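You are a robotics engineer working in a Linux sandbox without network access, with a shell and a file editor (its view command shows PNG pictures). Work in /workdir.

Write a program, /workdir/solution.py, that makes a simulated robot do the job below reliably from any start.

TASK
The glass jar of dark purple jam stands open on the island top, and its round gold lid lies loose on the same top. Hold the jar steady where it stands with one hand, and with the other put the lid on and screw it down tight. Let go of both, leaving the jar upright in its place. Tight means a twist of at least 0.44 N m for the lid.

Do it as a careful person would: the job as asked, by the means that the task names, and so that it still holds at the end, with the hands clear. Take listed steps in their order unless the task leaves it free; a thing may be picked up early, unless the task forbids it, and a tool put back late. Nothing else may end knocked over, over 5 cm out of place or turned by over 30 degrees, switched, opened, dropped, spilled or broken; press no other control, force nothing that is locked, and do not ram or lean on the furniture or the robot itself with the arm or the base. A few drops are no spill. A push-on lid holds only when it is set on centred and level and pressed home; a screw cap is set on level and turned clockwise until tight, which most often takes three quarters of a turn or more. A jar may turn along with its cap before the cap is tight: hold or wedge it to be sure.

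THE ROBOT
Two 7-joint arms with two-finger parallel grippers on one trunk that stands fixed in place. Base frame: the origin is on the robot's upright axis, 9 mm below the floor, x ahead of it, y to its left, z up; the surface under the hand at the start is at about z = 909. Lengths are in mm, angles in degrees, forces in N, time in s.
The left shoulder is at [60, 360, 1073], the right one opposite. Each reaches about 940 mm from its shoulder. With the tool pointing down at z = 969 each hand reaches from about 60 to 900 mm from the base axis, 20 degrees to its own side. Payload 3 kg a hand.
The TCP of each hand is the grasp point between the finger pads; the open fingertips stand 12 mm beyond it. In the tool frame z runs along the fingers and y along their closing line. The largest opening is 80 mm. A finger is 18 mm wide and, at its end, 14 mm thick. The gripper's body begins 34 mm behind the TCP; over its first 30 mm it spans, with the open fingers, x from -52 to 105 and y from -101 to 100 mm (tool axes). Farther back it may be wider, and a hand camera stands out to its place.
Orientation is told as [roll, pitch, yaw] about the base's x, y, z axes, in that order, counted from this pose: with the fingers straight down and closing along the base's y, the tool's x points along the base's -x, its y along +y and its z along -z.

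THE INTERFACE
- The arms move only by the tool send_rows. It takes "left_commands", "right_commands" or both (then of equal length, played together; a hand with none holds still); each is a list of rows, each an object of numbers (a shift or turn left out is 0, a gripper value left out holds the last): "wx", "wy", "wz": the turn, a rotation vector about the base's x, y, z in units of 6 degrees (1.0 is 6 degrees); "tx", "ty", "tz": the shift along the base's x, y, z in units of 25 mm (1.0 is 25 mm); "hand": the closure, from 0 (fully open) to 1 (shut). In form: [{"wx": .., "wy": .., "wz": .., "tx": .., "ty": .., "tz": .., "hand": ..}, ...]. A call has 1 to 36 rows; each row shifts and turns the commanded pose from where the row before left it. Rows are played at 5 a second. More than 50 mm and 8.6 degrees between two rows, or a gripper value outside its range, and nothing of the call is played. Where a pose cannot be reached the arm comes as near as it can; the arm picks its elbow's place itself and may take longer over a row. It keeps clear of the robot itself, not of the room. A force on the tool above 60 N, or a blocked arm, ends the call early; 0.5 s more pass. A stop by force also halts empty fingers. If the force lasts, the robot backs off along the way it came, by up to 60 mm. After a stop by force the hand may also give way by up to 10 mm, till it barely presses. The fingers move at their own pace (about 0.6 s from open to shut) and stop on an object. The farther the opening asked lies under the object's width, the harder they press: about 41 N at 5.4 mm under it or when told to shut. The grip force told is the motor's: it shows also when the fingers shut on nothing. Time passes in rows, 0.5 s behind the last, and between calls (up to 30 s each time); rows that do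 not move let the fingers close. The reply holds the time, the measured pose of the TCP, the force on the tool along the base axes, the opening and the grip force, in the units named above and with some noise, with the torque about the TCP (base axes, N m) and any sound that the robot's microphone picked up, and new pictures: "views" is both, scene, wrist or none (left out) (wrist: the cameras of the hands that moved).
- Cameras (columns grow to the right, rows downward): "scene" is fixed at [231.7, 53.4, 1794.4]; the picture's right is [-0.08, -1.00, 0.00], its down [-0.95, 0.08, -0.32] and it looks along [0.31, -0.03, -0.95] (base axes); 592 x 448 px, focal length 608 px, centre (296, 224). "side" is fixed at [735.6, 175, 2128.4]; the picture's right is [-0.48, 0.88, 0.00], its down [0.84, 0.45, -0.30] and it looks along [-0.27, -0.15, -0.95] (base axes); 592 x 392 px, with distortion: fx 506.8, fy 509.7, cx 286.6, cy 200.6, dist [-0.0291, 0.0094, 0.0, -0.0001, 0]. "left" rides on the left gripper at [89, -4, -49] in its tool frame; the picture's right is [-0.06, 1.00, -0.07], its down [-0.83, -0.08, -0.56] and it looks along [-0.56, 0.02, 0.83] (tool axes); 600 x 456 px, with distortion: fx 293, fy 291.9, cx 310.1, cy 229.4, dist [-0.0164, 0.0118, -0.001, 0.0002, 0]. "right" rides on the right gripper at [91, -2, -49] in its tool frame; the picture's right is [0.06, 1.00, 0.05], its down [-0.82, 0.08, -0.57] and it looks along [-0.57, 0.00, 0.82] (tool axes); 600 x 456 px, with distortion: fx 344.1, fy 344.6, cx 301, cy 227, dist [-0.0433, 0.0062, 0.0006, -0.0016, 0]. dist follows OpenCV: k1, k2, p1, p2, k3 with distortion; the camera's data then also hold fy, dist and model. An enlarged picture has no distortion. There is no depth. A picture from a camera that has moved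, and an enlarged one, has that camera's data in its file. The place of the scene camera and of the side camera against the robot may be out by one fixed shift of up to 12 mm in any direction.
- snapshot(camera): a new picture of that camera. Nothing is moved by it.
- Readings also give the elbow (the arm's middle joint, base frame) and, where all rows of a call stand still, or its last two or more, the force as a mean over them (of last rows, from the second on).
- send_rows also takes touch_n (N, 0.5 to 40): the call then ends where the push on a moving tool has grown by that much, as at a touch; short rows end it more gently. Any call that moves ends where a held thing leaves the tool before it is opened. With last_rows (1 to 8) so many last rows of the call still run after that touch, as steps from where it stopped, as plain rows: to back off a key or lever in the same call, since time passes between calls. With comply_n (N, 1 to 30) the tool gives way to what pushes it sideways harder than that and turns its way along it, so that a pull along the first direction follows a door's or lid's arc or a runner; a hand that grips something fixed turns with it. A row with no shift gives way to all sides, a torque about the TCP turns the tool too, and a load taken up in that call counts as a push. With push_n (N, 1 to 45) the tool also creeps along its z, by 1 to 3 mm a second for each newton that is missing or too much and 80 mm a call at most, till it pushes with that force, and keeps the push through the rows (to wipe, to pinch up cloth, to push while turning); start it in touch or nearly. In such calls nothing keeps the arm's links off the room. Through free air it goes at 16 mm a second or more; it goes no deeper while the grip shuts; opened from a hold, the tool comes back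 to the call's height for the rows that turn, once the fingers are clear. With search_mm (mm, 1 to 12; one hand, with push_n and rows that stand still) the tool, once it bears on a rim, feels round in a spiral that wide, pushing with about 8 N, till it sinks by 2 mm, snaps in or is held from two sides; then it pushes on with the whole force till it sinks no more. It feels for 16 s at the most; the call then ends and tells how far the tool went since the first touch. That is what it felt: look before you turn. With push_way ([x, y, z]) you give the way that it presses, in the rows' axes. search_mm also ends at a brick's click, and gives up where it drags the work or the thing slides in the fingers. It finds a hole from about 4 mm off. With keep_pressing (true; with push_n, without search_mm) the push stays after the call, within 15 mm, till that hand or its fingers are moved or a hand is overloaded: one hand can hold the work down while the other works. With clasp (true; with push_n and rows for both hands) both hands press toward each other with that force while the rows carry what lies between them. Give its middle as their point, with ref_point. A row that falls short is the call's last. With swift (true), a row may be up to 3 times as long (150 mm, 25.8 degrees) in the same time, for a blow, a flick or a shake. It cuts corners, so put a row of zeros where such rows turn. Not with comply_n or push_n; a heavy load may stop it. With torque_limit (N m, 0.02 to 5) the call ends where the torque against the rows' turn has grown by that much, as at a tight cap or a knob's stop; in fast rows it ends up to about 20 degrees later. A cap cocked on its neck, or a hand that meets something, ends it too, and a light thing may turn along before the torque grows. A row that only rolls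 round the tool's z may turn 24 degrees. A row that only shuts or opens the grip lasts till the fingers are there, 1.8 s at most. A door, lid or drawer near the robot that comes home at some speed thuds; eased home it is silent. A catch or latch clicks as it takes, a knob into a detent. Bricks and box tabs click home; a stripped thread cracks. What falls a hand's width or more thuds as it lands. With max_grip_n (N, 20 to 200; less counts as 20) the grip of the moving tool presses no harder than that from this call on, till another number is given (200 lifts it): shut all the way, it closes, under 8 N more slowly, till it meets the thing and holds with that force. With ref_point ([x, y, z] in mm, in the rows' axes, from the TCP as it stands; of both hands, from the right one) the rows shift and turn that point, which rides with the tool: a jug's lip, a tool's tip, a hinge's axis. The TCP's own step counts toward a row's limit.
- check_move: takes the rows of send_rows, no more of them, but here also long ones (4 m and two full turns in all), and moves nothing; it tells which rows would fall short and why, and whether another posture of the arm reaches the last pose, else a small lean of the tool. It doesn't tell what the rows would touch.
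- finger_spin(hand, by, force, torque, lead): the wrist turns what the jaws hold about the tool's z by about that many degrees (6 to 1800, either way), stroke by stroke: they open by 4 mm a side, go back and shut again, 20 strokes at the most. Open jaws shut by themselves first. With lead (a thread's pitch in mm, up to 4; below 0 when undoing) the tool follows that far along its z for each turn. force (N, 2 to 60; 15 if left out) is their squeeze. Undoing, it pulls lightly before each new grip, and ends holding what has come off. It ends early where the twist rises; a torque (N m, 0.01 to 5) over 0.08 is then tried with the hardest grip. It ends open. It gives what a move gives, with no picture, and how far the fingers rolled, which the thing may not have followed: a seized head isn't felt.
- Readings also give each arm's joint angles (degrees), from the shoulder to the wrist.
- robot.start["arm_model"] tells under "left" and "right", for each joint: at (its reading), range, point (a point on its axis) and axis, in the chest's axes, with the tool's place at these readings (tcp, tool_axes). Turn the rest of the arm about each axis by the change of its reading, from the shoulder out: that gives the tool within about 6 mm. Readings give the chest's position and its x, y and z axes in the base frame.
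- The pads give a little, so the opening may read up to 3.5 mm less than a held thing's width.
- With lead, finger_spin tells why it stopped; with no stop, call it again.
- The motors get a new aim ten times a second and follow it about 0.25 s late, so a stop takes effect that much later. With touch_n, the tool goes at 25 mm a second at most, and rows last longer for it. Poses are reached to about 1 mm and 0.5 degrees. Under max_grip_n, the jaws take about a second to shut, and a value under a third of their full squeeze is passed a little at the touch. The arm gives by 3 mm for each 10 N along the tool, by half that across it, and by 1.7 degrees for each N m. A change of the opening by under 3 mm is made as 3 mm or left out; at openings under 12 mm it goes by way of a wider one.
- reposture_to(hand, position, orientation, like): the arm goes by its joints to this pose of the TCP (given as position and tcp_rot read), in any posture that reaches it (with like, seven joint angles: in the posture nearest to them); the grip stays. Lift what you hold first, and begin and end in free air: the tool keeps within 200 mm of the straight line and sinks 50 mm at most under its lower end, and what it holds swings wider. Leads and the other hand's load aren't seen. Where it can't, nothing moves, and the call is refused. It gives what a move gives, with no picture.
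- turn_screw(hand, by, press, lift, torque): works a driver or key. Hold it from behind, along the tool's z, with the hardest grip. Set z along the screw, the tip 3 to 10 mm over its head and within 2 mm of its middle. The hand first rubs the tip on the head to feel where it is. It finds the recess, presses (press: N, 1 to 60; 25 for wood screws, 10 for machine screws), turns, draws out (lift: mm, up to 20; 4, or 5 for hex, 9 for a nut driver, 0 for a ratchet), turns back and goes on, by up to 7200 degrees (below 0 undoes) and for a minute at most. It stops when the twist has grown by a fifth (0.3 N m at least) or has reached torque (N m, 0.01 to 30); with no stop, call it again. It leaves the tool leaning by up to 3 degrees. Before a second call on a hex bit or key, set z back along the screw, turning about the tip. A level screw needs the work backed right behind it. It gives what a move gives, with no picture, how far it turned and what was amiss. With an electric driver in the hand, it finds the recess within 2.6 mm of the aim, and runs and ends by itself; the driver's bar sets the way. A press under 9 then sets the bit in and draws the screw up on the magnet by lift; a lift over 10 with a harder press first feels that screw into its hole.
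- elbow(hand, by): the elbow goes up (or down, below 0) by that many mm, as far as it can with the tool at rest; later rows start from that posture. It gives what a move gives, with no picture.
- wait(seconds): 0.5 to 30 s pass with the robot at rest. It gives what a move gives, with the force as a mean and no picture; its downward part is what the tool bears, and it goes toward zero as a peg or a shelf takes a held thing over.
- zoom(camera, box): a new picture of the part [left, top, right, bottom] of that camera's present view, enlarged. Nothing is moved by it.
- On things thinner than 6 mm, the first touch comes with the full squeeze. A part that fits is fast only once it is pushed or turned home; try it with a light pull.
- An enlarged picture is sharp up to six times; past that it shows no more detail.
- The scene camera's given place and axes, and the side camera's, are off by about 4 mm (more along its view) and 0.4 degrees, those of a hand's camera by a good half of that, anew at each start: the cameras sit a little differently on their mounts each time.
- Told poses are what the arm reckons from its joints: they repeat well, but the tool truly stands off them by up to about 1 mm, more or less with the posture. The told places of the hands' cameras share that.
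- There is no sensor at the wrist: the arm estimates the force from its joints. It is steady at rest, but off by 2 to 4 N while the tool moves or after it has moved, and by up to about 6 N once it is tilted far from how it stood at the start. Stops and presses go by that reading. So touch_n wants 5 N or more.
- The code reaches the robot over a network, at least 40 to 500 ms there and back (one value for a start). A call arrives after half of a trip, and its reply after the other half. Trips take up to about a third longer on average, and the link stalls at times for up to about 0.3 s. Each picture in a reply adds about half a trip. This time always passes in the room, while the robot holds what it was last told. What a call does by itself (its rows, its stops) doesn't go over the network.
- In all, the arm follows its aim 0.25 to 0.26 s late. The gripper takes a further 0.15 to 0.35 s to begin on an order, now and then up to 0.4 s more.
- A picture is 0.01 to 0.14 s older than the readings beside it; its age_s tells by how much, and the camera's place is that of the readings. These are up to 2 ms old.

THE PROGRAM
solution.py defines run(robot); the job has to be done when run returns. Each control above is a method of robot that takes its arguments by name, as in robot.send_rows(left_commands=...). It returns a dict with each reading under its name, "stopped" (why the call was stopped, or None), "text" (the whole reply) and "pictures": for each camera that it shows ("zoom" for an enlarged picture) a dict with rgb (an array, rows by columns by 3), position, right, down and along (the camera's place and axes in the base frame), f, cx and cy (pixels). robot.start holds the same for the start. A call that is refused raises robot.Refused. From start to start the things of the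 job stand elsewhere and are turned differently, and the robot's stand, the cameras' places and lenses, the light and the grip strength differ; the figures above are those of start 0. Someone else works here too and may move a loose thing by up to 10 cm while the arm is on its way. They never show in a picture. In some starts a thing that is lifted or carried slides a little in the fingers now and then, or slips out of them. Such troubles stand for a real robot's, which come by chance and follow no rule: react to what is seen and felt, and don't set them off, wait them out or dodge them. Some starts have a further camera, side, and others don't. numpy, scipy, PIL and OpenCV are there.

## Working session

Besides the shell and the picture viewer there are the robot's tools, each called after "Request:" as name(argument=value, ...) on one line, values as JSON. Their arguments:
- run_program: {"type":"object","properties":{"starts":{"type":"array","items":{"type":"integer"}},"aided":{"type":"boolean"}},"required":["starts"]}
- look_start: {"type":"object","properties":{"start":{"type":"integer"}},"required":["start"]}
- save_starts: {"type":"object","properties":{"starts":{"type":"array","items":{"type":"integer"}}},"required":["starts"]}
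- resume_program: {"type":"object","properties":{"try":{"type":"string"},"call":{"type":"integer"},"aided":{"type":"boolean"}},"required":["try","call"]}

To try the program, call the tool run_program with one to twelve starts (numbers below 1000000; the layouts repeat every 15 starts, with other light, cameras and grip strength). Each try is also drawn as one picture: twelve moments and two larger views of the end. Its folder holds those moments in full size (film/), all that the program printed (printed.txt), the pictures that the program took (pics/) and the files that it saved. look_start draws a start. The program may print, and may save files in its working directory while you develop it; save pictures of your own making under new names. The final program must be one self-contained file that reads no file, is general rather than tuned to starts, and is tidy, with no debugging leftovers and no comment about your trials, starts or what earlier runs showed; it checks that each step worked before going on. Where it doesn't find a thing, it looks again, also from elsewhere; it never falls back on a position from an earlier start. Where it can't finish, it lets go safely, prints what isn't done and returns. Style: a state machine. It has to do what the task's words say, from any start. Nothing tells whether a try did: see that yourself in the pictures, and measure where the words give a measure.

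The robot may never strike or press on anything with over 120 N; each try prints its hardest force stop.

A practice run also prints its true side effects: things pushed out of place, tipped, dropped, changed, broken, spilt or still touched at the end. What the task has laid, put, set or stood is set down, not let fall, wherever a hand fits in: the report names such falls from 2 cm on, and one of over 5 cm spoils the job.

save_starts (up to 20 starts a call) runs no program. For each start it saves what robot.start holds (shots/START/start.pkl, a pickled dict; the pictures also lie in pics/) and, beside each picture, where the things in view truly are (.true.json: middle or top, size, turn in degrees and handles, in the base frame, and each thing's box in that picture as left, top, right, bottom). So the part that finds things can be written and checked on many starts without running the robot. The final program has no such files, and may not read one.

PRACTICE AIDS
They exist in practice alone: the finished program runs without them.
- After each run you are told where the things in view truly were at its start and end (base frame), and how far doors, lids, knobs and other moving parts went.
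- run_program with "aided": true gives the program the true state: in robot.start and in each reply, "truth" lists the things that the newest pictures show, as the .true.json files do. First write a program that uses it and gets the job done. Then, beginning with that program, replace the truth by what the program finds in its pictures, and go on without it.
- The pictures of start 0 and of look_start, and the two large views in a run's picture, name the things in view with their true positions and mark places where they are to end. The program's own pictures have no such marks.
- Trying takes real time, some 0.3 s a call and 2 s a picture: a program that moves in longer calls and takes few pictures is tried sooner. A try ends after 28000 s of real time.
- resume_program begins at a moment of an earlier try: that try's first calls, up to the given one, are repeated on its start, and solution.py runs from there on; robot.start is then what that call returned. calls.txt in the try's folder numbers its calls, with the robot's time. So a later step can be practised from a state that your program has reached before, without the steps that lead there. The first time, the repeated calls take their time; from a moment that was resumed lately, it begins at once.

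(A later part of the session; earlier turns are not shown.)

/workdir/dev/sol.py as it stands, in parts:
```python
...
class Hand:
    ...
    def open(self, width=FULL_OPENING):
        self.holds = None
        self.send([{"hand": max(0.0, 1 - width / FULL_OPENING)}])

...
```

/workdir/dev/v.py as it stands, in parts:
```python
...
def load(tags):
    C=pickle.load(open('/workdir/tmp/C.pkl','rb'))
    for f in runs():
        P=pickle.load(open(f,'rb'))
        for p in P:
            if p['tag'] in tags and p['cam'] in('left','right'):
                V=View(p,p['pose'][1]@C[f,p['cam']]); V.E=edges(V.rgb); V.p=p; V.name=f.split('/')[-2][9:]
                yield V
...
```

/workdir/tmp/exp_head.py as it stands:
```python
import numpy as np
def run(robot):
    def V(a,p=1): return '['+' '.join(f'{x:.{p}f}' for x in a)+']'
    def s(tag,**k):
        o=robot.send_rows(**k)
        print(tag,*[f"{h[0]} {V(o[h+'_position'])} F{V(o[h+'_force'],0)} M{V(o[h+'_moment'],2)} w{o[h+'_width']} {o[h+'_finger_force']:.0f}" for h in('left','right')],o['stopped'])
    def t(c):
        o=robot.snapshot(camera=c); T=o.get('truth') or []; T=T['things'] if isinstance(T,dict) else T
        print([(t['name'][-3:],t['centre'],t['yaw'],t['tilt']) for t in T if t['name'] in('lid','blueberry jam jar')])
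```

```bash
cd /workdir && python -c "
import pickle;s=pickle.load(open('/workdir/shots/0/start.pkl','rb'))
for h in('left','right'): m=s['arm_model'][h];print(m['axis'][0],m['axis'][6],m['range'][6],m['at'],m['tool_axes'])"; grep -A24 -m1 "seat_lid" runs/043_start3/log.txt | cut -c1-175; for s in 0 10 13; do grep -A1 "pic.*lid\|return_to_lid LID" runs/043_start$s/log.txt | grep -B2 "return_to_lid LID" | cut -c1-150; done; for s in 1 2 4 6; do grep "pic.*lid" runs/043_start$s/log.txt | tail -1; done
```

```text
[0.0, 0.0, -1.0] [0.0, 0.0002, 1.0] [-209.0, 119.0] [6.5, -5.27, 5.02, 98.2, 0.47, 87.04, 11.52] [[-1.0, -0.0007, 0.0], [-0.0007, 1.0, -0.0002], [0.0, -0.0002, -1.0]]
[0.0, 0.0, 1.0] [0.0009, 0.0, -1.0] [-209.0, 119.0] [18.66, -9.15, 4.9, 116.46, 0.79, 72.61, 23.24] [[-1.0, -0.0003, -0.0009], [-0.0003, 1.0, 0.0], [0.0009, 0.0, -1.0]]
  50.3 seat_lid.go L [685.2 94.0 1043.2] [-0.1 0.1 -143.9] F[-2 0 1] Mz -0.08 0.14 w58.1 27
       pic 8 left jar[686 93 958] tilt0 yaw-95 lid[686 95 1036] tilt0 yaw134
  56.0 seat_lid.go L [685.3 94.1 1043.5] [0.0 -0.1 -54.1] F[0 -1 0] Mz -0.04 0.12 w79.9 0
  56.8 lift_off.return_to_lid.open L [685.4 94.1 1043.3] [0.0 -0.1 -54.2] F[0 -1 0] Mz -0.03 0.11 w79.9 0
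  57.8 lift_off.return_to_lid.rise_to.go L [685.1 94.3 1050.2] [-0.1 -0.1 -54.2] F[1 -1 0] Mz -0.19 0.14 w79.9 0
       pic 9 left jar[686 93 958] tilt0 yaw-95 lid[686 93 1008] tilt0 yaw135
  61.3 lift_off.return_to_lid.go L [684.8 93.9 1050.4] [0.2 0.2 -143.6] F[-0 -1 1] Mz -0.11 0.12 w79.9 0
       pic 10 left jar[686 93 958] tilt0 yaw-95 lid[686 93 1008] tilt0 yaw135
       fit lift_off.return_to_lid LID n2 [685.5 91.8 1000.8] r29.7 s0.85
  63.8 lift_off.return_to_lid.go L [686.0 92.4 1035.2] [0.2 0.2 -144.1] F[0 -1 0] Mz 0.06 0.09 w79.9 0
  64.8 lift_off.return_to_lid.go L [685.1 91.3 1035.9] [-0.1 -0.2 -144.1] F[-2 0 0] Mz 0.0 0.09 w79.9 0
  66.5 lift_off.return_to_lid.go_guarded.feel L [686.0 92.4 1014.3] [-0.1 -0.2 -144.1] F[0 -1 2] Mz 0.08 0.1 w79.9 0
  68.7 lift_off.regrip.grasp L [685.9 92.4 1014.5] [-0.1 -0.2 -144.0] F[0 -1 2] Mz 0.08 0.06 w57.7 49
  69.9 lift_off L [684.6 92.2 1014.6] [-0.2 -0.2 -137.6] F[0 1 1] Mz -0.04 0.3 w57.7 49 stopped in row 4 (left hand): the torque grew by the amount asked; the
  71.1 recover.withdraw.open L [684.5 92.2 1014.6] [-0.1 -0.2 -137.6] F[0 -0 1] Mz -0.09 0.31 w79.5 0
  72.4 recover.withdraw.rise_to.go L [684.6 92.1 1034.5] [-0.1 -0.2 -137.6] F[0 -1 1] Mz -0.22 0.29 w79.5 0
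  73.4 recover.withdraw.rise_to.go L [684.5 92.1 1050.8] [-0.1 -0.2 -137.6] F[-0 -1 2] Mz -0.13 0.29 w79.5 0
  74.4 recover.withdraw.leave_jar.open R [682.8 83.4 968.4] [111.9 90.0 16.0] F[-0 -1 1] Mz 0.31 -0.13 w79.9 0
  76.8 recover.withdraw.leave_jar R [682.7 83.3 961.9] [7.1 88.1 -88.8] F[-2 -2 1] Mz 0.11 -0.13 w79.9 0
  78.5 recover.withdraw.leave_jar.go R [678.1 53.6 961.7] [7.4 88.1 -88.5] F[-3 -1 1] Mz -0.19 -0.13 w79.9 0
       pic 11 right jar[685 93 958] tilt0 yaw-91 lid[685 93 1008] tilt0 yaw142
       fit recover.withdraw.leave_jar JAR n1 [683.8 94.3 906.8] r35.4 s0.61
  80.5 recover.withdraw.leave_jar.go R [671.4 5.7 962.2] [7.0 88.1 -88.9] F[-2 -0 1] Mz 0.03 -0.12 w79.9 0
  82.7 recover.withdraw.stand_by.go L [570.8 167.6 1050.6] [-0.2 -0.1 -99.2] F[0 -1 1] Mz -0.1 0.0 w79.5 0
  84.5 recover.withdraw.go R [663.0 -44.6 1097.1] [6.3 88.1 -89.6] F[-4 -0 1] Mz -0.11 -0.11 w79.9 0
  61.1 lift_off.return_to_lid.go L [493.6 -34.0 1057.9] [0.0 -0.1 -128.0] F[-1 -1 -1] Mz 0.07 0.15 w79.7 0
       pic 10 left jar[494 -34 963] tilt0 yaw61 lid[494 -34 1016] tilt0 yaw-121
       fit lift_off.return_to_lid LID n2 [493.6 -33.4 1009.1] r32.0 s0.74
  65.5 lift_off.return_to_lid.go L [586.0 0.9 1097.8] [0.2 -0.1 -146.0] F[2 0 1] Mz -0.01 0.66 w79.8 0
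       pic 10 left jar[586 1 1004] tilt0 yaw-84 lid[623 214 959] tilt0 yaw-171
       fit lift_off.return_to_lid LID n2 [585.7 5.9 1042.5] r31.3 s0.56
  82.4 lift_off.return_to_lid.go R [649.1 -149.4 987.0] [0.2 0.0 49.5] F[-0 0 0] Mz 0.05 -0.08 w79.8 0
       pic 10 right jar[649 -149 898] tilt0 yaw95 lid[650 -150 948] tilt10 yaw-98
       fit lift_off.return_to_lid LID n2 [649.5 -148.3 943.1] r28.7 s0.68
       pic 13 left jar[587 -295 974] tilt0 yaw-60 lid[581 -292 1027] tilt18 yaw-61
       pic 11 left jar[755 -103 944] tilt0 yaw-129 lid[738 -64 924] tilt90 yaw12
       pic 15 left jar[676 -191 907] tilt0 yaw-158 lid[649 -136 885] tilt123 yaw34
       pic 14 left jar[674 -93 925] tilt0 yaw-87 lid[721 -305 885] tilt180 yaw-23
```

```bash
cd /workdir && grep -n "68.7 s" runs/043_start3/calls.txt; cp tmp/exp_head.py solution.py; cat >> solution.py <<'E'
    for i in range(4):
        s('back',left_commands=[{'wz':.5}]*2+[{}]); t('right')
    s('lift',left_commands=[{'tz':.06}]*10,touch_n=12); t('right')
E
```

```text
38:38 68.7 s send_rows
```

```bash
cd /workdir && wc -l dev/sol.py && sed -n 1,520p dev/sol.py
```

```text
1018 dev/sol.py
"""Screw the gold lid onto the jam jar: one hand holds the jar, the other puts the lid on.

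The job is a state machine (class Job). Both things are found in the pictures of the hands'
cameras by their round edges. Lengths are in mm, angles in degrees and twists in N m, in the
base frame unless said otherwise.
"""
from collections import Counter, namedtuple
from enum import Enum, auto
from itertools import product

import cv2
import numpy as np
from scipy.spatial.transform import Rotation

UP = np.array([0.0, 0.0, 1.0])
STILL = np.zeros(3)

# ---------------------------------------------------------------- the robot

SHOULDER = np.array([60.0, 360.0, 1073.0])      # the left one
PARK = np.array([350.0, 500.0, 1300.0])         # where the left hand is out of the way
ARM_LENGTH, WRIST_OFFSET, TOOL_LENGTH = 719.0, 88.0, 207.0
FULL_OPENING = 80.0
FINGERTIP = 12.3                                # beyond the TCP
GRIP_DEPTH = FINGERTIP + 1.5                    # from the TCP to the underside of a held lid
FINGERS_DOWN = np.diag([-1.0, 1.0, -1.0])

# Opposite corners of boxes round the open fingers, palm, cable box, camera and wrist (tool frame).
HAND_BOXES = [((-10, 40, -34), (10, 56, 12)), ((-10, -56, -34), (10, -40, 12)),
              ((-31, -101, -100), (31, 101, -34)), ((-52, -18, -80), (-31, 18, -44)),
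              ((31, -20, -85), (109, 20, -47)), ((-50, -50, -140), (50, 50, -100))]

# Sharp edges of one fully open finger (tool frame); in its camera all are lighter on the same side.
FINGER_EDGES = np.array([
    [[9.9, 48.0, 8.3], [9.9, 48.0, -6.7]], [[10.9, 46.0, -7.6], [-8.1, 47.3, -6.5]],
    [[-8.1, 47.0, -6.15], [-8.1, 38.9, -5.95]], [[9.9, 37.0, 7.95], [9.9, 47.5, 8.15]],
    [[9.9, 52.9, -6.7], [9.9, 52.9, 8.0]], [[10.9, 58.7, -15.2], [10.9, 53.4, -7.2]]])

# ---------------------------------------------------------------- the things

# Proportions, in units of the thing's own radius, which lies within radii. A ring is (radius,
# height, half of the arc that shows), a wall is (radius, lower end, upper end).
Shape = namedtuple("Shape", "radii height rings walls")
JAR = Shape((28, 45), 2.87,
            [(0.738, 2.845, 180), (0.77, 2.70, 90), (0.786, 2.40, 90), (0.96, 2.04, 90),
             (0.99, 1.72, 90), (0.92, 1.655, 180), (1.01, 0.31, 90), (1.0, 0.18, 90)],
            [(1.0, 0.3, 1.9)])
LID = Shape((24, 39), 0.46,
            [(0.945, 0.452, 180), (0.752, 0.453, 180), (0.454, 0.437, 180), (0.975, 0.05, 90)], [])
LID_EDGE = LID._replace(rings=LID.rings[:1])    # shows whichever way up the lid lies
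LID_TO_JAR = 0.845                              # the ratio of their radii

# An upright round thing: the middle of its underside, its radius and how much of its outline shows.
Thing = namedtuple("Thing", "foot radius score")

# ---------------------------------------------------------------- the job

TIGHT = 0.44            # the twist that the task asks for
TWIST_AIM = 0.9         # leaves room for the error of the arms' estimate
LEAST_TURN = 200        # a lid that binds sooner sits cocked
MOST_TURN = 800         # a lid that has not bound by then has missed the thread
PITCH = 4.0             # of the thread
HALF_STROKE = 45        # the lid hand clears the holding hand within this turn either way
GENTLE, FIRM = 32, 200  # limits of the grip force (N): to carry the thin lid, and to hold or turn
FINE = 0.8              # about as near as the arms come to a pose
MOST_SETBACKS = 8
SURVEY_SHIFTS = [(0, 0), (70, -130), (70, 130), (-70, -260), (-70, 260)]


class Trouble(Exception):
    """A step did not work; the message says what was seen or felt."""


# ---------------------------------------------------------------- geometry

def heading(angle):
    a = np.radians(angle)
    return np.stack([np.cos(a), np.sin(a), 0 * a], -1)


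def azimuth(vector):
    return np.degrees(np.arctan2(vector[1], vector[0]))


def unit(vectors):
    return vectors / (np.linalg.norm(vectors, axis=-1, keepdims=True) + 1e-9)


def level_distance(a, b):
    return np.linalg.norm((a - b)[..., :2], axis=-1)


def at_height(points, z):
    return points * [1, 1, 0] + z * UP


def turn_between(axes, to_axes):
    return Rotation.from_matrix(to_axes @ axes.T).as_rotvec(degrees=True)


def downward(yaw, lean=0.0):
    """Tool axes with the fingers down, leaning so that they point along the yaw a little."""
    return Rotation.from_euler("yz", [-lean, yaw], degrees=True).as_matrix() @ FINGERS_DOWN


def sideways(angle, dip=0.0):
    """Tool axes with the fingers pointing along that heading and the camera on top."""
    z = heading(angle) * np.cos(np.radians(dip)) - UP * np.sin(np.radians(dip))
    y = heading(angle - 90)
    return np.column_stack([np.cross(y, z), y, z])


def plane(middle, half_size, step):
    """Points of a level grid; rows run along x and columns along y."""
    x, y = [np.arange(-half, half + step / 2, step) for half in half_size]
    return np.stack(np.meshgrid(x, y, [0.0], indexing="ij"), -1)[:, :, 0] + middle


def rim(jar):
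    return jar.foot + JAR.height * jar.radius * UP


def neck(jar):
    """The middle of the underside of a lid that lies loose over the jar's neck."""
    return rim(jar) - 0.2 * jar.radius * UP


def hand_clearance(position, axes, jar):
    """The gap between the jar and an open hand that comes straight down to this pose."""
    cube = np.mgrid[0:1:9j, 0:1:9j, 0:1:9j].reshape(3, -1).T
    points = np.vstack([low + cube * np.subtract(high, low) for low, high in HAND_BOXES])
    points = points @ axes.T + position
    return np.maximum(level_distance(points, jar.foot) - jar.radius, points[:, 2] - rim(jar)[2]).min()


def cheapest(grid, cost, allowed):
    if not allowed.any():
        raise Trouble("no free place for the lid is in reach")
    return grid[allowed][np.argmin(cost[allowed])]


def maximise(score, start, span, counts, rounds=6):
    """Grid search within span of start, ever finer; score takes many parameter rows at once."""
    best, span = np.array(start, float), np.array(span, float)
    counts, low, high = np.where(span > 0, counts, 1), best - span, best + span
    for _ in range(rounds):
        grid = np.meshgrid(*[np.linspace(-1, 1, n) for n in counts], indexing="ij")
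        grid = np.clip(best + span * np.stack(grid, -1).reshape(-1, len(best)), low, high)
        values = score(grid)
        best = grid[np.argmax(values)]
        span, counts = span * 2.4 / np.maximum(counts - 1, 4), np.minimum(counts, 5)
    return best, float(values.max())


# ---------------------------------------------------------------- seeing

def blur(image, sigma):
    return cv2.GaussianBlur(image.astype(np.float32), (0, 0), sigma)


def sample(image, pixels):
    """The image at these pixels, NaN outside it."""
    flat = pixels.reshape(-1, 2).astype(np.float32)
    rows = np.pad(flat, ((0, -len(flat) % 1024), (0, 0))).reshape(-1, 1024, 2)
    values = cv2.remap(image, rows, None, cv2.INTER_LINEAR, borderValue=(np.nan,) * 4)
    return values.reshape(-1, image.shape[2])[:len(flat)].reshape(*pixels.shape[:-1], -1)


class View:
    """A picture with its camera."""

    def __init__(self, picture, shift=0.0):
        self.place = np.array(picture["position"], float) + shift
        self.axes = np.array([picture[name] for name in ("right", "down", "along")], float)
        self.focal = np.array([picture["f"], picture.get("fy", picture["f"])])
        self.centre = np.array([picture["cx"], picture["cy"]]) - 0.5
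        self.dist = picture.get("dist", np.zeros(5))
        self.rgb = blur(picture["rgb"], 0.7) + 4
        dx, dy = [cv2.Sobel(np.sqrt(self.rgb), -1, *order) / 8 for order in ((1, 0), (0, 1))]
        xx, yy, xy = (dx * dx).sum(2), (dy * dy).sum(2), (dx * dy).sum(2)
        # The direction of the edge at each pixel as a doubled angle, with its strength evened out.
        self.edges = blur(np.dstack([yy - xx, -2 * xy]) / (xx + yy + 0.05)[..., None] ** 0.75, 0.8)

    def project(self, points):
        local = (points - self.place) @ self.axes.T
        x, y = [np.clip(local[..., i] / np.maximum(local[..., 2], 1e-3), -2, 2) for i in (0, 1)]
        r2 = np.minimum(x * x + y * y, 3)
        k1, k2, p1, p2, k3 = self.dist
        gain = 1 + r2 * (k1 + r2 * (k2 + r2 * k3)) + 2 * p1 * y + 2 * p2 * x
        return np.stack([x * gain + p2 * r2, y * gain + p1 * r2], -1) * self.focal + self.centre

    def colour(self, points):
        return sample(self.rgb, self.project(points))

    def yellowness(self, points):
        """How much yellower the points are than the picture as a whole; gold gives about 0.6."""
        here, usual = [np.log(rgb) @ [-1, 2, -1] for rgb in (self.colour(points), self.rgb[::8, ::8])]
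        return np.nan_to_num(here - np.median(usual))

    def edge_along(self, points, tangents):
        """How strongly the picture's edges follow the tangents; about zero on mere texture."""
        pixels = self.project(points)
        u, v = np.moveaxis(unit(self.project(points + 0.1 * tangents) - pixels), -1, 0)
        edge = np.nan_to_num(sample(self.edges, pixels))
        return edge[..., 0] * (u * u - v * v) + edge[..., 1] * 2 * u * v

    def ignore(self, points):
        """Blank the edges within the hull of these points."""
        mask = np.zeros(self.rgb.shape[:2], np.uint8)
        cv2.fillConvexPoly(mask, cv2.convexHull(self.project(points).astype(np.int32)), 1)
        self.edges[mask > 0] = 0


def camera_shift(shots):
    """How far a hand's camera sits off its told place (tool frame), by its own open fingers."""
    edges = np.concatenate([FINGER_EDGES, FINGER_EDGES[:, ::-1] * [1, -1, 1]])
    points = edges[:, :1] + (edges[:, 1:] - edges[:, :1]) * np.linspace(0.15, 0.85, 8)[:, None]

    def contrast(shifts):
        total = 0
        for view, position, axes in shots:
            tone = np.sqrt(blur(view.rgb, 1))
            pixels = view.project((points - shifts[:, None, None]) @ axes.T + position)
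            across = unit(pixels[..., -1:, ::-1] - pixels[..., :1, ::-1]) * [1, -1]
            step = np.nan_to_num(sample(tone, pixels + across) - sample(tone, pixels - across))
            total = total + np.arcsinh(step.mean((-1, -2))).mean(-1)
        return total

    return maximise(contrast, [0, 0, 0], [9, 9, 9], 19)[0]


def grain(view, grid):
    """The fine grain of the picture on a grid, at even contrast; zero where it is out of view."""
    grey = np.log(view.colour(grid).sum(-1))
    seen = np.isfinite(grey)
    grey = np.nan_to_num(grey)
    fine = (grey - blur(grey, 3) / (blur(seen, 3) + 1e-6)) * seen
    return fine / np.sqrt(blur(fine * fine, 4) + 1e-5)


def agreement(pair, grid):
    """Where two cameras side by side see the same grain, allowing for a small error in their aim."""
    first, second = [grain(view, grid) for view in pair]
    return max((first * np.roll(second, rows, 0) for rows in range(-2, 3)), key=np.mean)


def top_height(pair, middle):
    """The height at which the island top's grain agrees in both views, or None."""
    grid = plane(at_height(middle, 0), (240, 330), 3)
    best, value = maximise(lambda rows: np.array([agreement(pair, grid + z * UP).mean() for z in rows]),
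                           [920], [180], 95, rounds=4)
    return best[0] if value > 0.15 else None


class Ground:
    """A map of the island top without the lid: the room on its bare parts, and where things may stand."""

    def __init__(self, pair, middle, lid):
        step = 3
        self.grid = plane(middle, (330, 700), step)
        agree = agreement(pair, self.grid)
        _, labels, stats, _ = cv2.connectedComponentsWithStats(np.uint8(blur(agree, 3) > 0.3))
        bare = np.uint8(labels == 1 + np.argmax(stats[1:, cv2.CC_STAT_AREA]))
        bare[level_distance(self.grid, lid.foot) < lid.radius + 30] = 1
        top = cv2.fillConvexPoly(np.zeros_like(bare), cv2.convexHull(cv2.findNonZero(bare)), 1)
        self.room = cv2.distanceTransform(bare, cv2.DIST_L2, 5) * step
        self.clutter = np.where(agree == 0, 0.2, top > bare)


def outline(shape, to_camera, radius):
    """Points (for a radius of 1) and tangents of the shape's edges that show from that side."""
    side = azimuth(to_camera)
    points, tangents = [], []
    for r, z, arc in shape.rings:
        angles = side + np.arange(5 - arc, arc, 10.0)
        points.append(r * heading(angles) + z * UP)
        tangents.append(heading(angles + 90))
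    for r, low, high in shape.walls:
        graze = np.degrees(np.arccos(r * radius / max(np.hypot(*to_camera[:2]), r * radius)))
        for angle in (side - graze, side + graze):
            points.append(r * heading(angle) + np.linspace(low, high, 16)[:, None] * UP)
            tangents.append(np.tile(UP, (16, 1)))
    return np.vstack(points), np.vstack(tangents)


def fit(shape, views, guess, aside, height=0.0, size=0.0):
    """Lay the shape on the edges in the views, within these distances of the guess."""
    outlines = [outline(shape, view.place - guess.foot, guess.radius) for view in views]

    def strengths(rows):
        return np.hstack([view.edge_along(rows[:, None, :3] + rows[:, None, 3:] * points, tangents)
                          for view, (points, tangents) in zip(views, outlines)])

    def score(rows):
        parts = np.array_split(rows, 1 + len(rows) // 1000)
        return np.concatenate([strengths(part).mean(1) for part in parts])

    span = np.array([aside, aside, height, size])
    step = np.mean([np.linalg.norm(view.place - guess.foot) for view in views]) / 150
    counts = np.maximum(2 * np.ceil(span / step).astype(int) + 1, 5)
    best, _ = maximise(score, [*guess.foot, guess.radius], span, counts)
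    return Thing(best[:3], best[3], float(np.clip(strengths(best[None]) / 0.3, -1, 1).mean()))


def peaks(values, grid, count):
    """The grid points of the highest local maxima."""
    tops = np.argwhere((values >= cv2.dilate(values, np.ones((21, 21)))) & (values > 0.02))
    order = np.argsort(-values[tuple(tops.T)])[:count]
    return grid[tuple(tops[order].T)]


def likely_jars(view, grid):
    """Jars laid on the dark purple patches of one view, as the jam's surface or as its side."""
    red, green, blue = np.moveaxis(np.log(view.colour(grid + 60 * UP)), -1, 0)
    purple = red + blue - 2 * green
    jam = np.minimum(purple - np.nanmedian(purple), blue - green + 0.1)
    jam = np.clip(jam / 0.3, 0, 1) * (green < np.nanmedian(green))
    feet = [foot + beyond * heading(azimuth(foot - view.place))
            for foot in peaks(blur(np.nan_to_num(jam), 8), grid, 4) for beyond in (0, 32)]
    low, high = JAR.radii
    return [fit(JAR, [view], Thing(foot, (low + high) / 2, 0), 18, size=(high - low) / 2) for foot in feet]


def golden_spots(view, grid):
    """The places of the round golden patches in one view, each with that view."""
    top = grid + 14 * UP
    x, y = np.mgrid[-20:21, -20:21] * (grid[1, 0, 0] - grid[0, 0, 0])
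    r2 = x * x + y * y + 1e-9
    ring = (r2 > 18 ** 2) & (r2 < 36 ** 2)
    rounds = sum(cv2.filter2D(view.edge_along(top, heading(angle)), -1, wave * ring / r2 / ring.sum())
                 for angle, wave in ((0, y * y - x * x), (45, -2 * x * y)))
    yellow = view.yellowness(top)
    golden = blur(yellow, 7) > np.maximum(blur(yellow, 30), 0) + 0.12
    return [(foot, view) for foot in peaks(rounds * golden, grid, 5)]


def confirmed(shape, guesses, views, least_score, size):
    """The guess on which two of the views agree best, or None."""
    found = []
    for guess in [guess for guess in guesses if guess.score > 0.4]:
        ranked = sorted(views, key=lambda view: -fit(shape, [view], guess, 8).score)
        thing = fit(shape, ranked[:2], guess, 8, height=8, size=size)
        if shape.radii[0] < thing.radius < shape.radii[1] and thing.score > least_score:
            found.append(thing)
    return max(found, key=lambda thing: thing.score, default=None)


def find_jar(views, grid):
    """The jar, if the newest two views show it over the grid."""
    guesses = [jar for view in views[-2:] for jar in likely_jars(view, grid)]
    return confirmed(JAR, guesses, views, 0.45, size=3)


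def find_lid(spots, views, jar, least_score=0.67):
    """A lid of the size that fits the jar, if two views show it at one of the spots."""
    radius = LID_TO_JAR * jar.radius
    guesses = [fit(LID, [view], Thing(foot, radius, 0), 10, size=2) for foot, view in spots]
    return confirmed(LID, guesses, views, least_score, size=1.5)


def hollow_side_up(view, lid):
    """Seen aslant, an upturned lid shows its inner wall as a dark crescent on the far side."""
    away = heading(azimuth(lid.foot - view.place) + np.arange(-60, 61, 5))
    fan = np.linspace(0.45, 0.8, 8)[:, None, None] * away
    far, near = [np.nanmedian(view.colour(lid.foot + lid.radius * (side * fan + LID.height * UP))[..., 2])
                 for side in (1, -0.8)]
    return far < 0.67 * near


# ---------------------------------------------------------------- moving

def rows_for(shift, turn, count):
    """Equal rows that add up to this shift and this turn (a rotation vector)."""
    values = np.concatenate([np.divide(shift, 25), np.divide(turn, 6)]) / count
    return [dict(zip(("tx", "ty", "tz", "wx", "wy", "wz"), values.tolist()))] * count


class Arms:
    """The robot with its two hands and its newest readings."""

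    def __init__(self, robot):
        self.robot, self.readings = robot, robot.start
        self.hands = Hand(self, "left", 1), Hand(self, "right", -1)

    def call(self, control, **arguments):
        try:
            return control(**arguments)
        except self.robot.Refused as refusal:
            raise Trouble(f"a call was refused ({refusal})") from refusal

    def picture(self, camera):
        return self.call(self.robot.snapshot, camera=camera)["pictures"][camera]

    def send(self, rows, **options):
        """Play each hand's rows and tell why the call stopped early, if it did."""
        commands = {hand.name + "_commands": own for hand, own in rows.items()}
        self.readings = self.call(self.robot.send_rows, **commands, **options)
        for hand in self.hands:
            if hand.holds and not hand.pinches():
                thing, hand.holds = hand.holds, None
                raise Trouble(f"the {thing} left the {hand.name} hand")
        return self.readings["stopped"]

    def go(self, poses, step=35.0, within=3.0):
        """Take hands straight to their poses, by step a row, and correct what is left over."""
        for attempt in range(4):
            ways = {hand: hand.way_to(*pose) for hand, pose in poses.items()}
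            far, turned = np.linalg.norm(list(ways.values()), axis=-1).max(0)
            if attempt == 3 or (far < within and turned < max(within, 0.5)):
                break
            count = min(int(max(far / step, turned / 8)) + 1, 35)
            stopped = self.send({hand: rows_for(*way, count) + [{}] for hand, way in ways.items()})
            if stopped:
                raise Trouble(f"a move was {stopped}")
        if far > 6 or turned > 4:
            raise Trouble(f"a hand stays {far:.0f} mm and {turned:.0f} degrees short of its pose")


class Hand:
    def __init__(self, arms, name, side):
        self.arms, self.name, self.side = arms, name, side
        self.shoulder = SHOULDER * [1, side, 1]
        self.holds = None
        self.shots = [(View(arms.readings["pictures"][name]), self.position, self.axes)]
        self.camera_shift = None

    def reading(self, what):
        return np.array(self.arms.readings[f"{self.name}_{what}"], float)

    @property
    def position(self):
        return self.reading("position")

    @property
    def axes(self):
        return Rotation.from_euler("xyz", self.reading("tcp_rot"), degrees=True).as_matrix() @ FINGERS_DOWN

    @property
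    def width(self):
        return float(self.reading("width"))

    def pinches(self):
        return self.width > 40 and self.reading("finger_force") > 8

    def points_down(self):
        return self.axes[2, 2] < -0.6

    def bearing(self, point):
        return azimuth(point - self.shoulder)

    def spare_reach(self, positions, axes=FINGERS_DOWN):
        """How much the arm could still stretch with the tool at these positions."""
        wrist = positions - TOOL_LENGTH * axes[:, 2] - self.shoulder
        across = np.linalg.norm(np.cross(wrist, axes[:, 2]), axis=-1)
        return ARM_LENGTH - np.hypot(across - WRIST_OFFSET, wrist @ axes[:, 2])

    def within_reach(self, position, axes=FINGERS_DOWN):
        """The position, drawn in toward the shoulder as far as the arm needs."""
        inward = position - np.arange(0, 400, 5.0)[:, None] * heading(self.bearing(position))
        return inward[np.argmax(self.spare_reach(inward, axes) > 10)]

    def way_to(self, position, axes):
        """The shift and the turn to this pose; the long way round where the wrist would meet its stop."""
        turn = turn_between(self.axes, axes)
        wrist = self.reading("joint angles")[6] + self.bearing(self.position) - self.bearing(position)
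        if abs(turn[2]) > max(90, 0.9 * np.linalg.norm(turn)) and abs(wrist + turn[2]) > 180:
            turn -= 360 * unit(turn)
        return position - self.position, turn

    def look(self):
        picture = self.arms.picture(self.name)
        if self.camera_shift is None:
            self.camera_shift = camera_shift(self.shots + [(View(picture), self.position, self.axes)])
        return View(picture, self.axes @ self.camera_shift)

    def send(self, rows, **options):
        return self.arms.send({self: rows}, **options)

    def go(self, position, axes=None, **options):
        self.arms.go({self: (position, self.axes if axes is None else axes)}, **options)

    def park(self):
        self.go(PARK * [1, self.side, 1], FINGERS_DOWN)
        if self.holds is None and self.width < FULL_OPENING - 2:
            self.open()

    def rise_to(self, z):
        """Go up, leaving the work straight up and slowly."""
        if self.position[2] < z - 3:
            self.go(self.position + UP * min(20, z - self.position[2]), step=8)
            self.go(self.within_reach(at_height(self.position, z), self.axes), step=25)

    def feel(self, position, step=1.5, force=6.0):
        """Go slowly toward the position and tell whether the hand touched something on the way."""
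        shift = position - self.position
        count = min(int(np.linalg.norm(shift) / step) + 1, 36)
        return bool(self.send(rows_for(shift, STILL, count), touch_n=force))

    def go_guarded(self, position):
        """Go where nothing should be in the way; one touch may be noise, a third is not."""
        if all(self.feel(position, step=4.0, force=7.0) for _ in range(3)):
            raise Trouble(f"something is in the way of the {self.name} hand")

    def open(self, width=FULL_OPENING):
        self.holds = None
        self.send([{"hand": max(0.0, 1 - width / FULL_OPENING)}])

    def grasp(self, thing, radius, force=FIRM):
        """Shut on the thing and check that the fingers stand as far apart as it is wide."""
        self.send([{"hand": 1.0}], max_grip_n=force)
        if not self.pinches():
            self.send([{}] * 3)
        if not self.pinches() or abs(self.width + 1.5 - 2 * radius) > 5:
            raise Trouble(f"the {self.name} hand shut to {self.width:.0f} mm where the {thing} should be")
        self.holds = thing


# ---------------------------------------------------------------- the state machine

class State(Enum):
```

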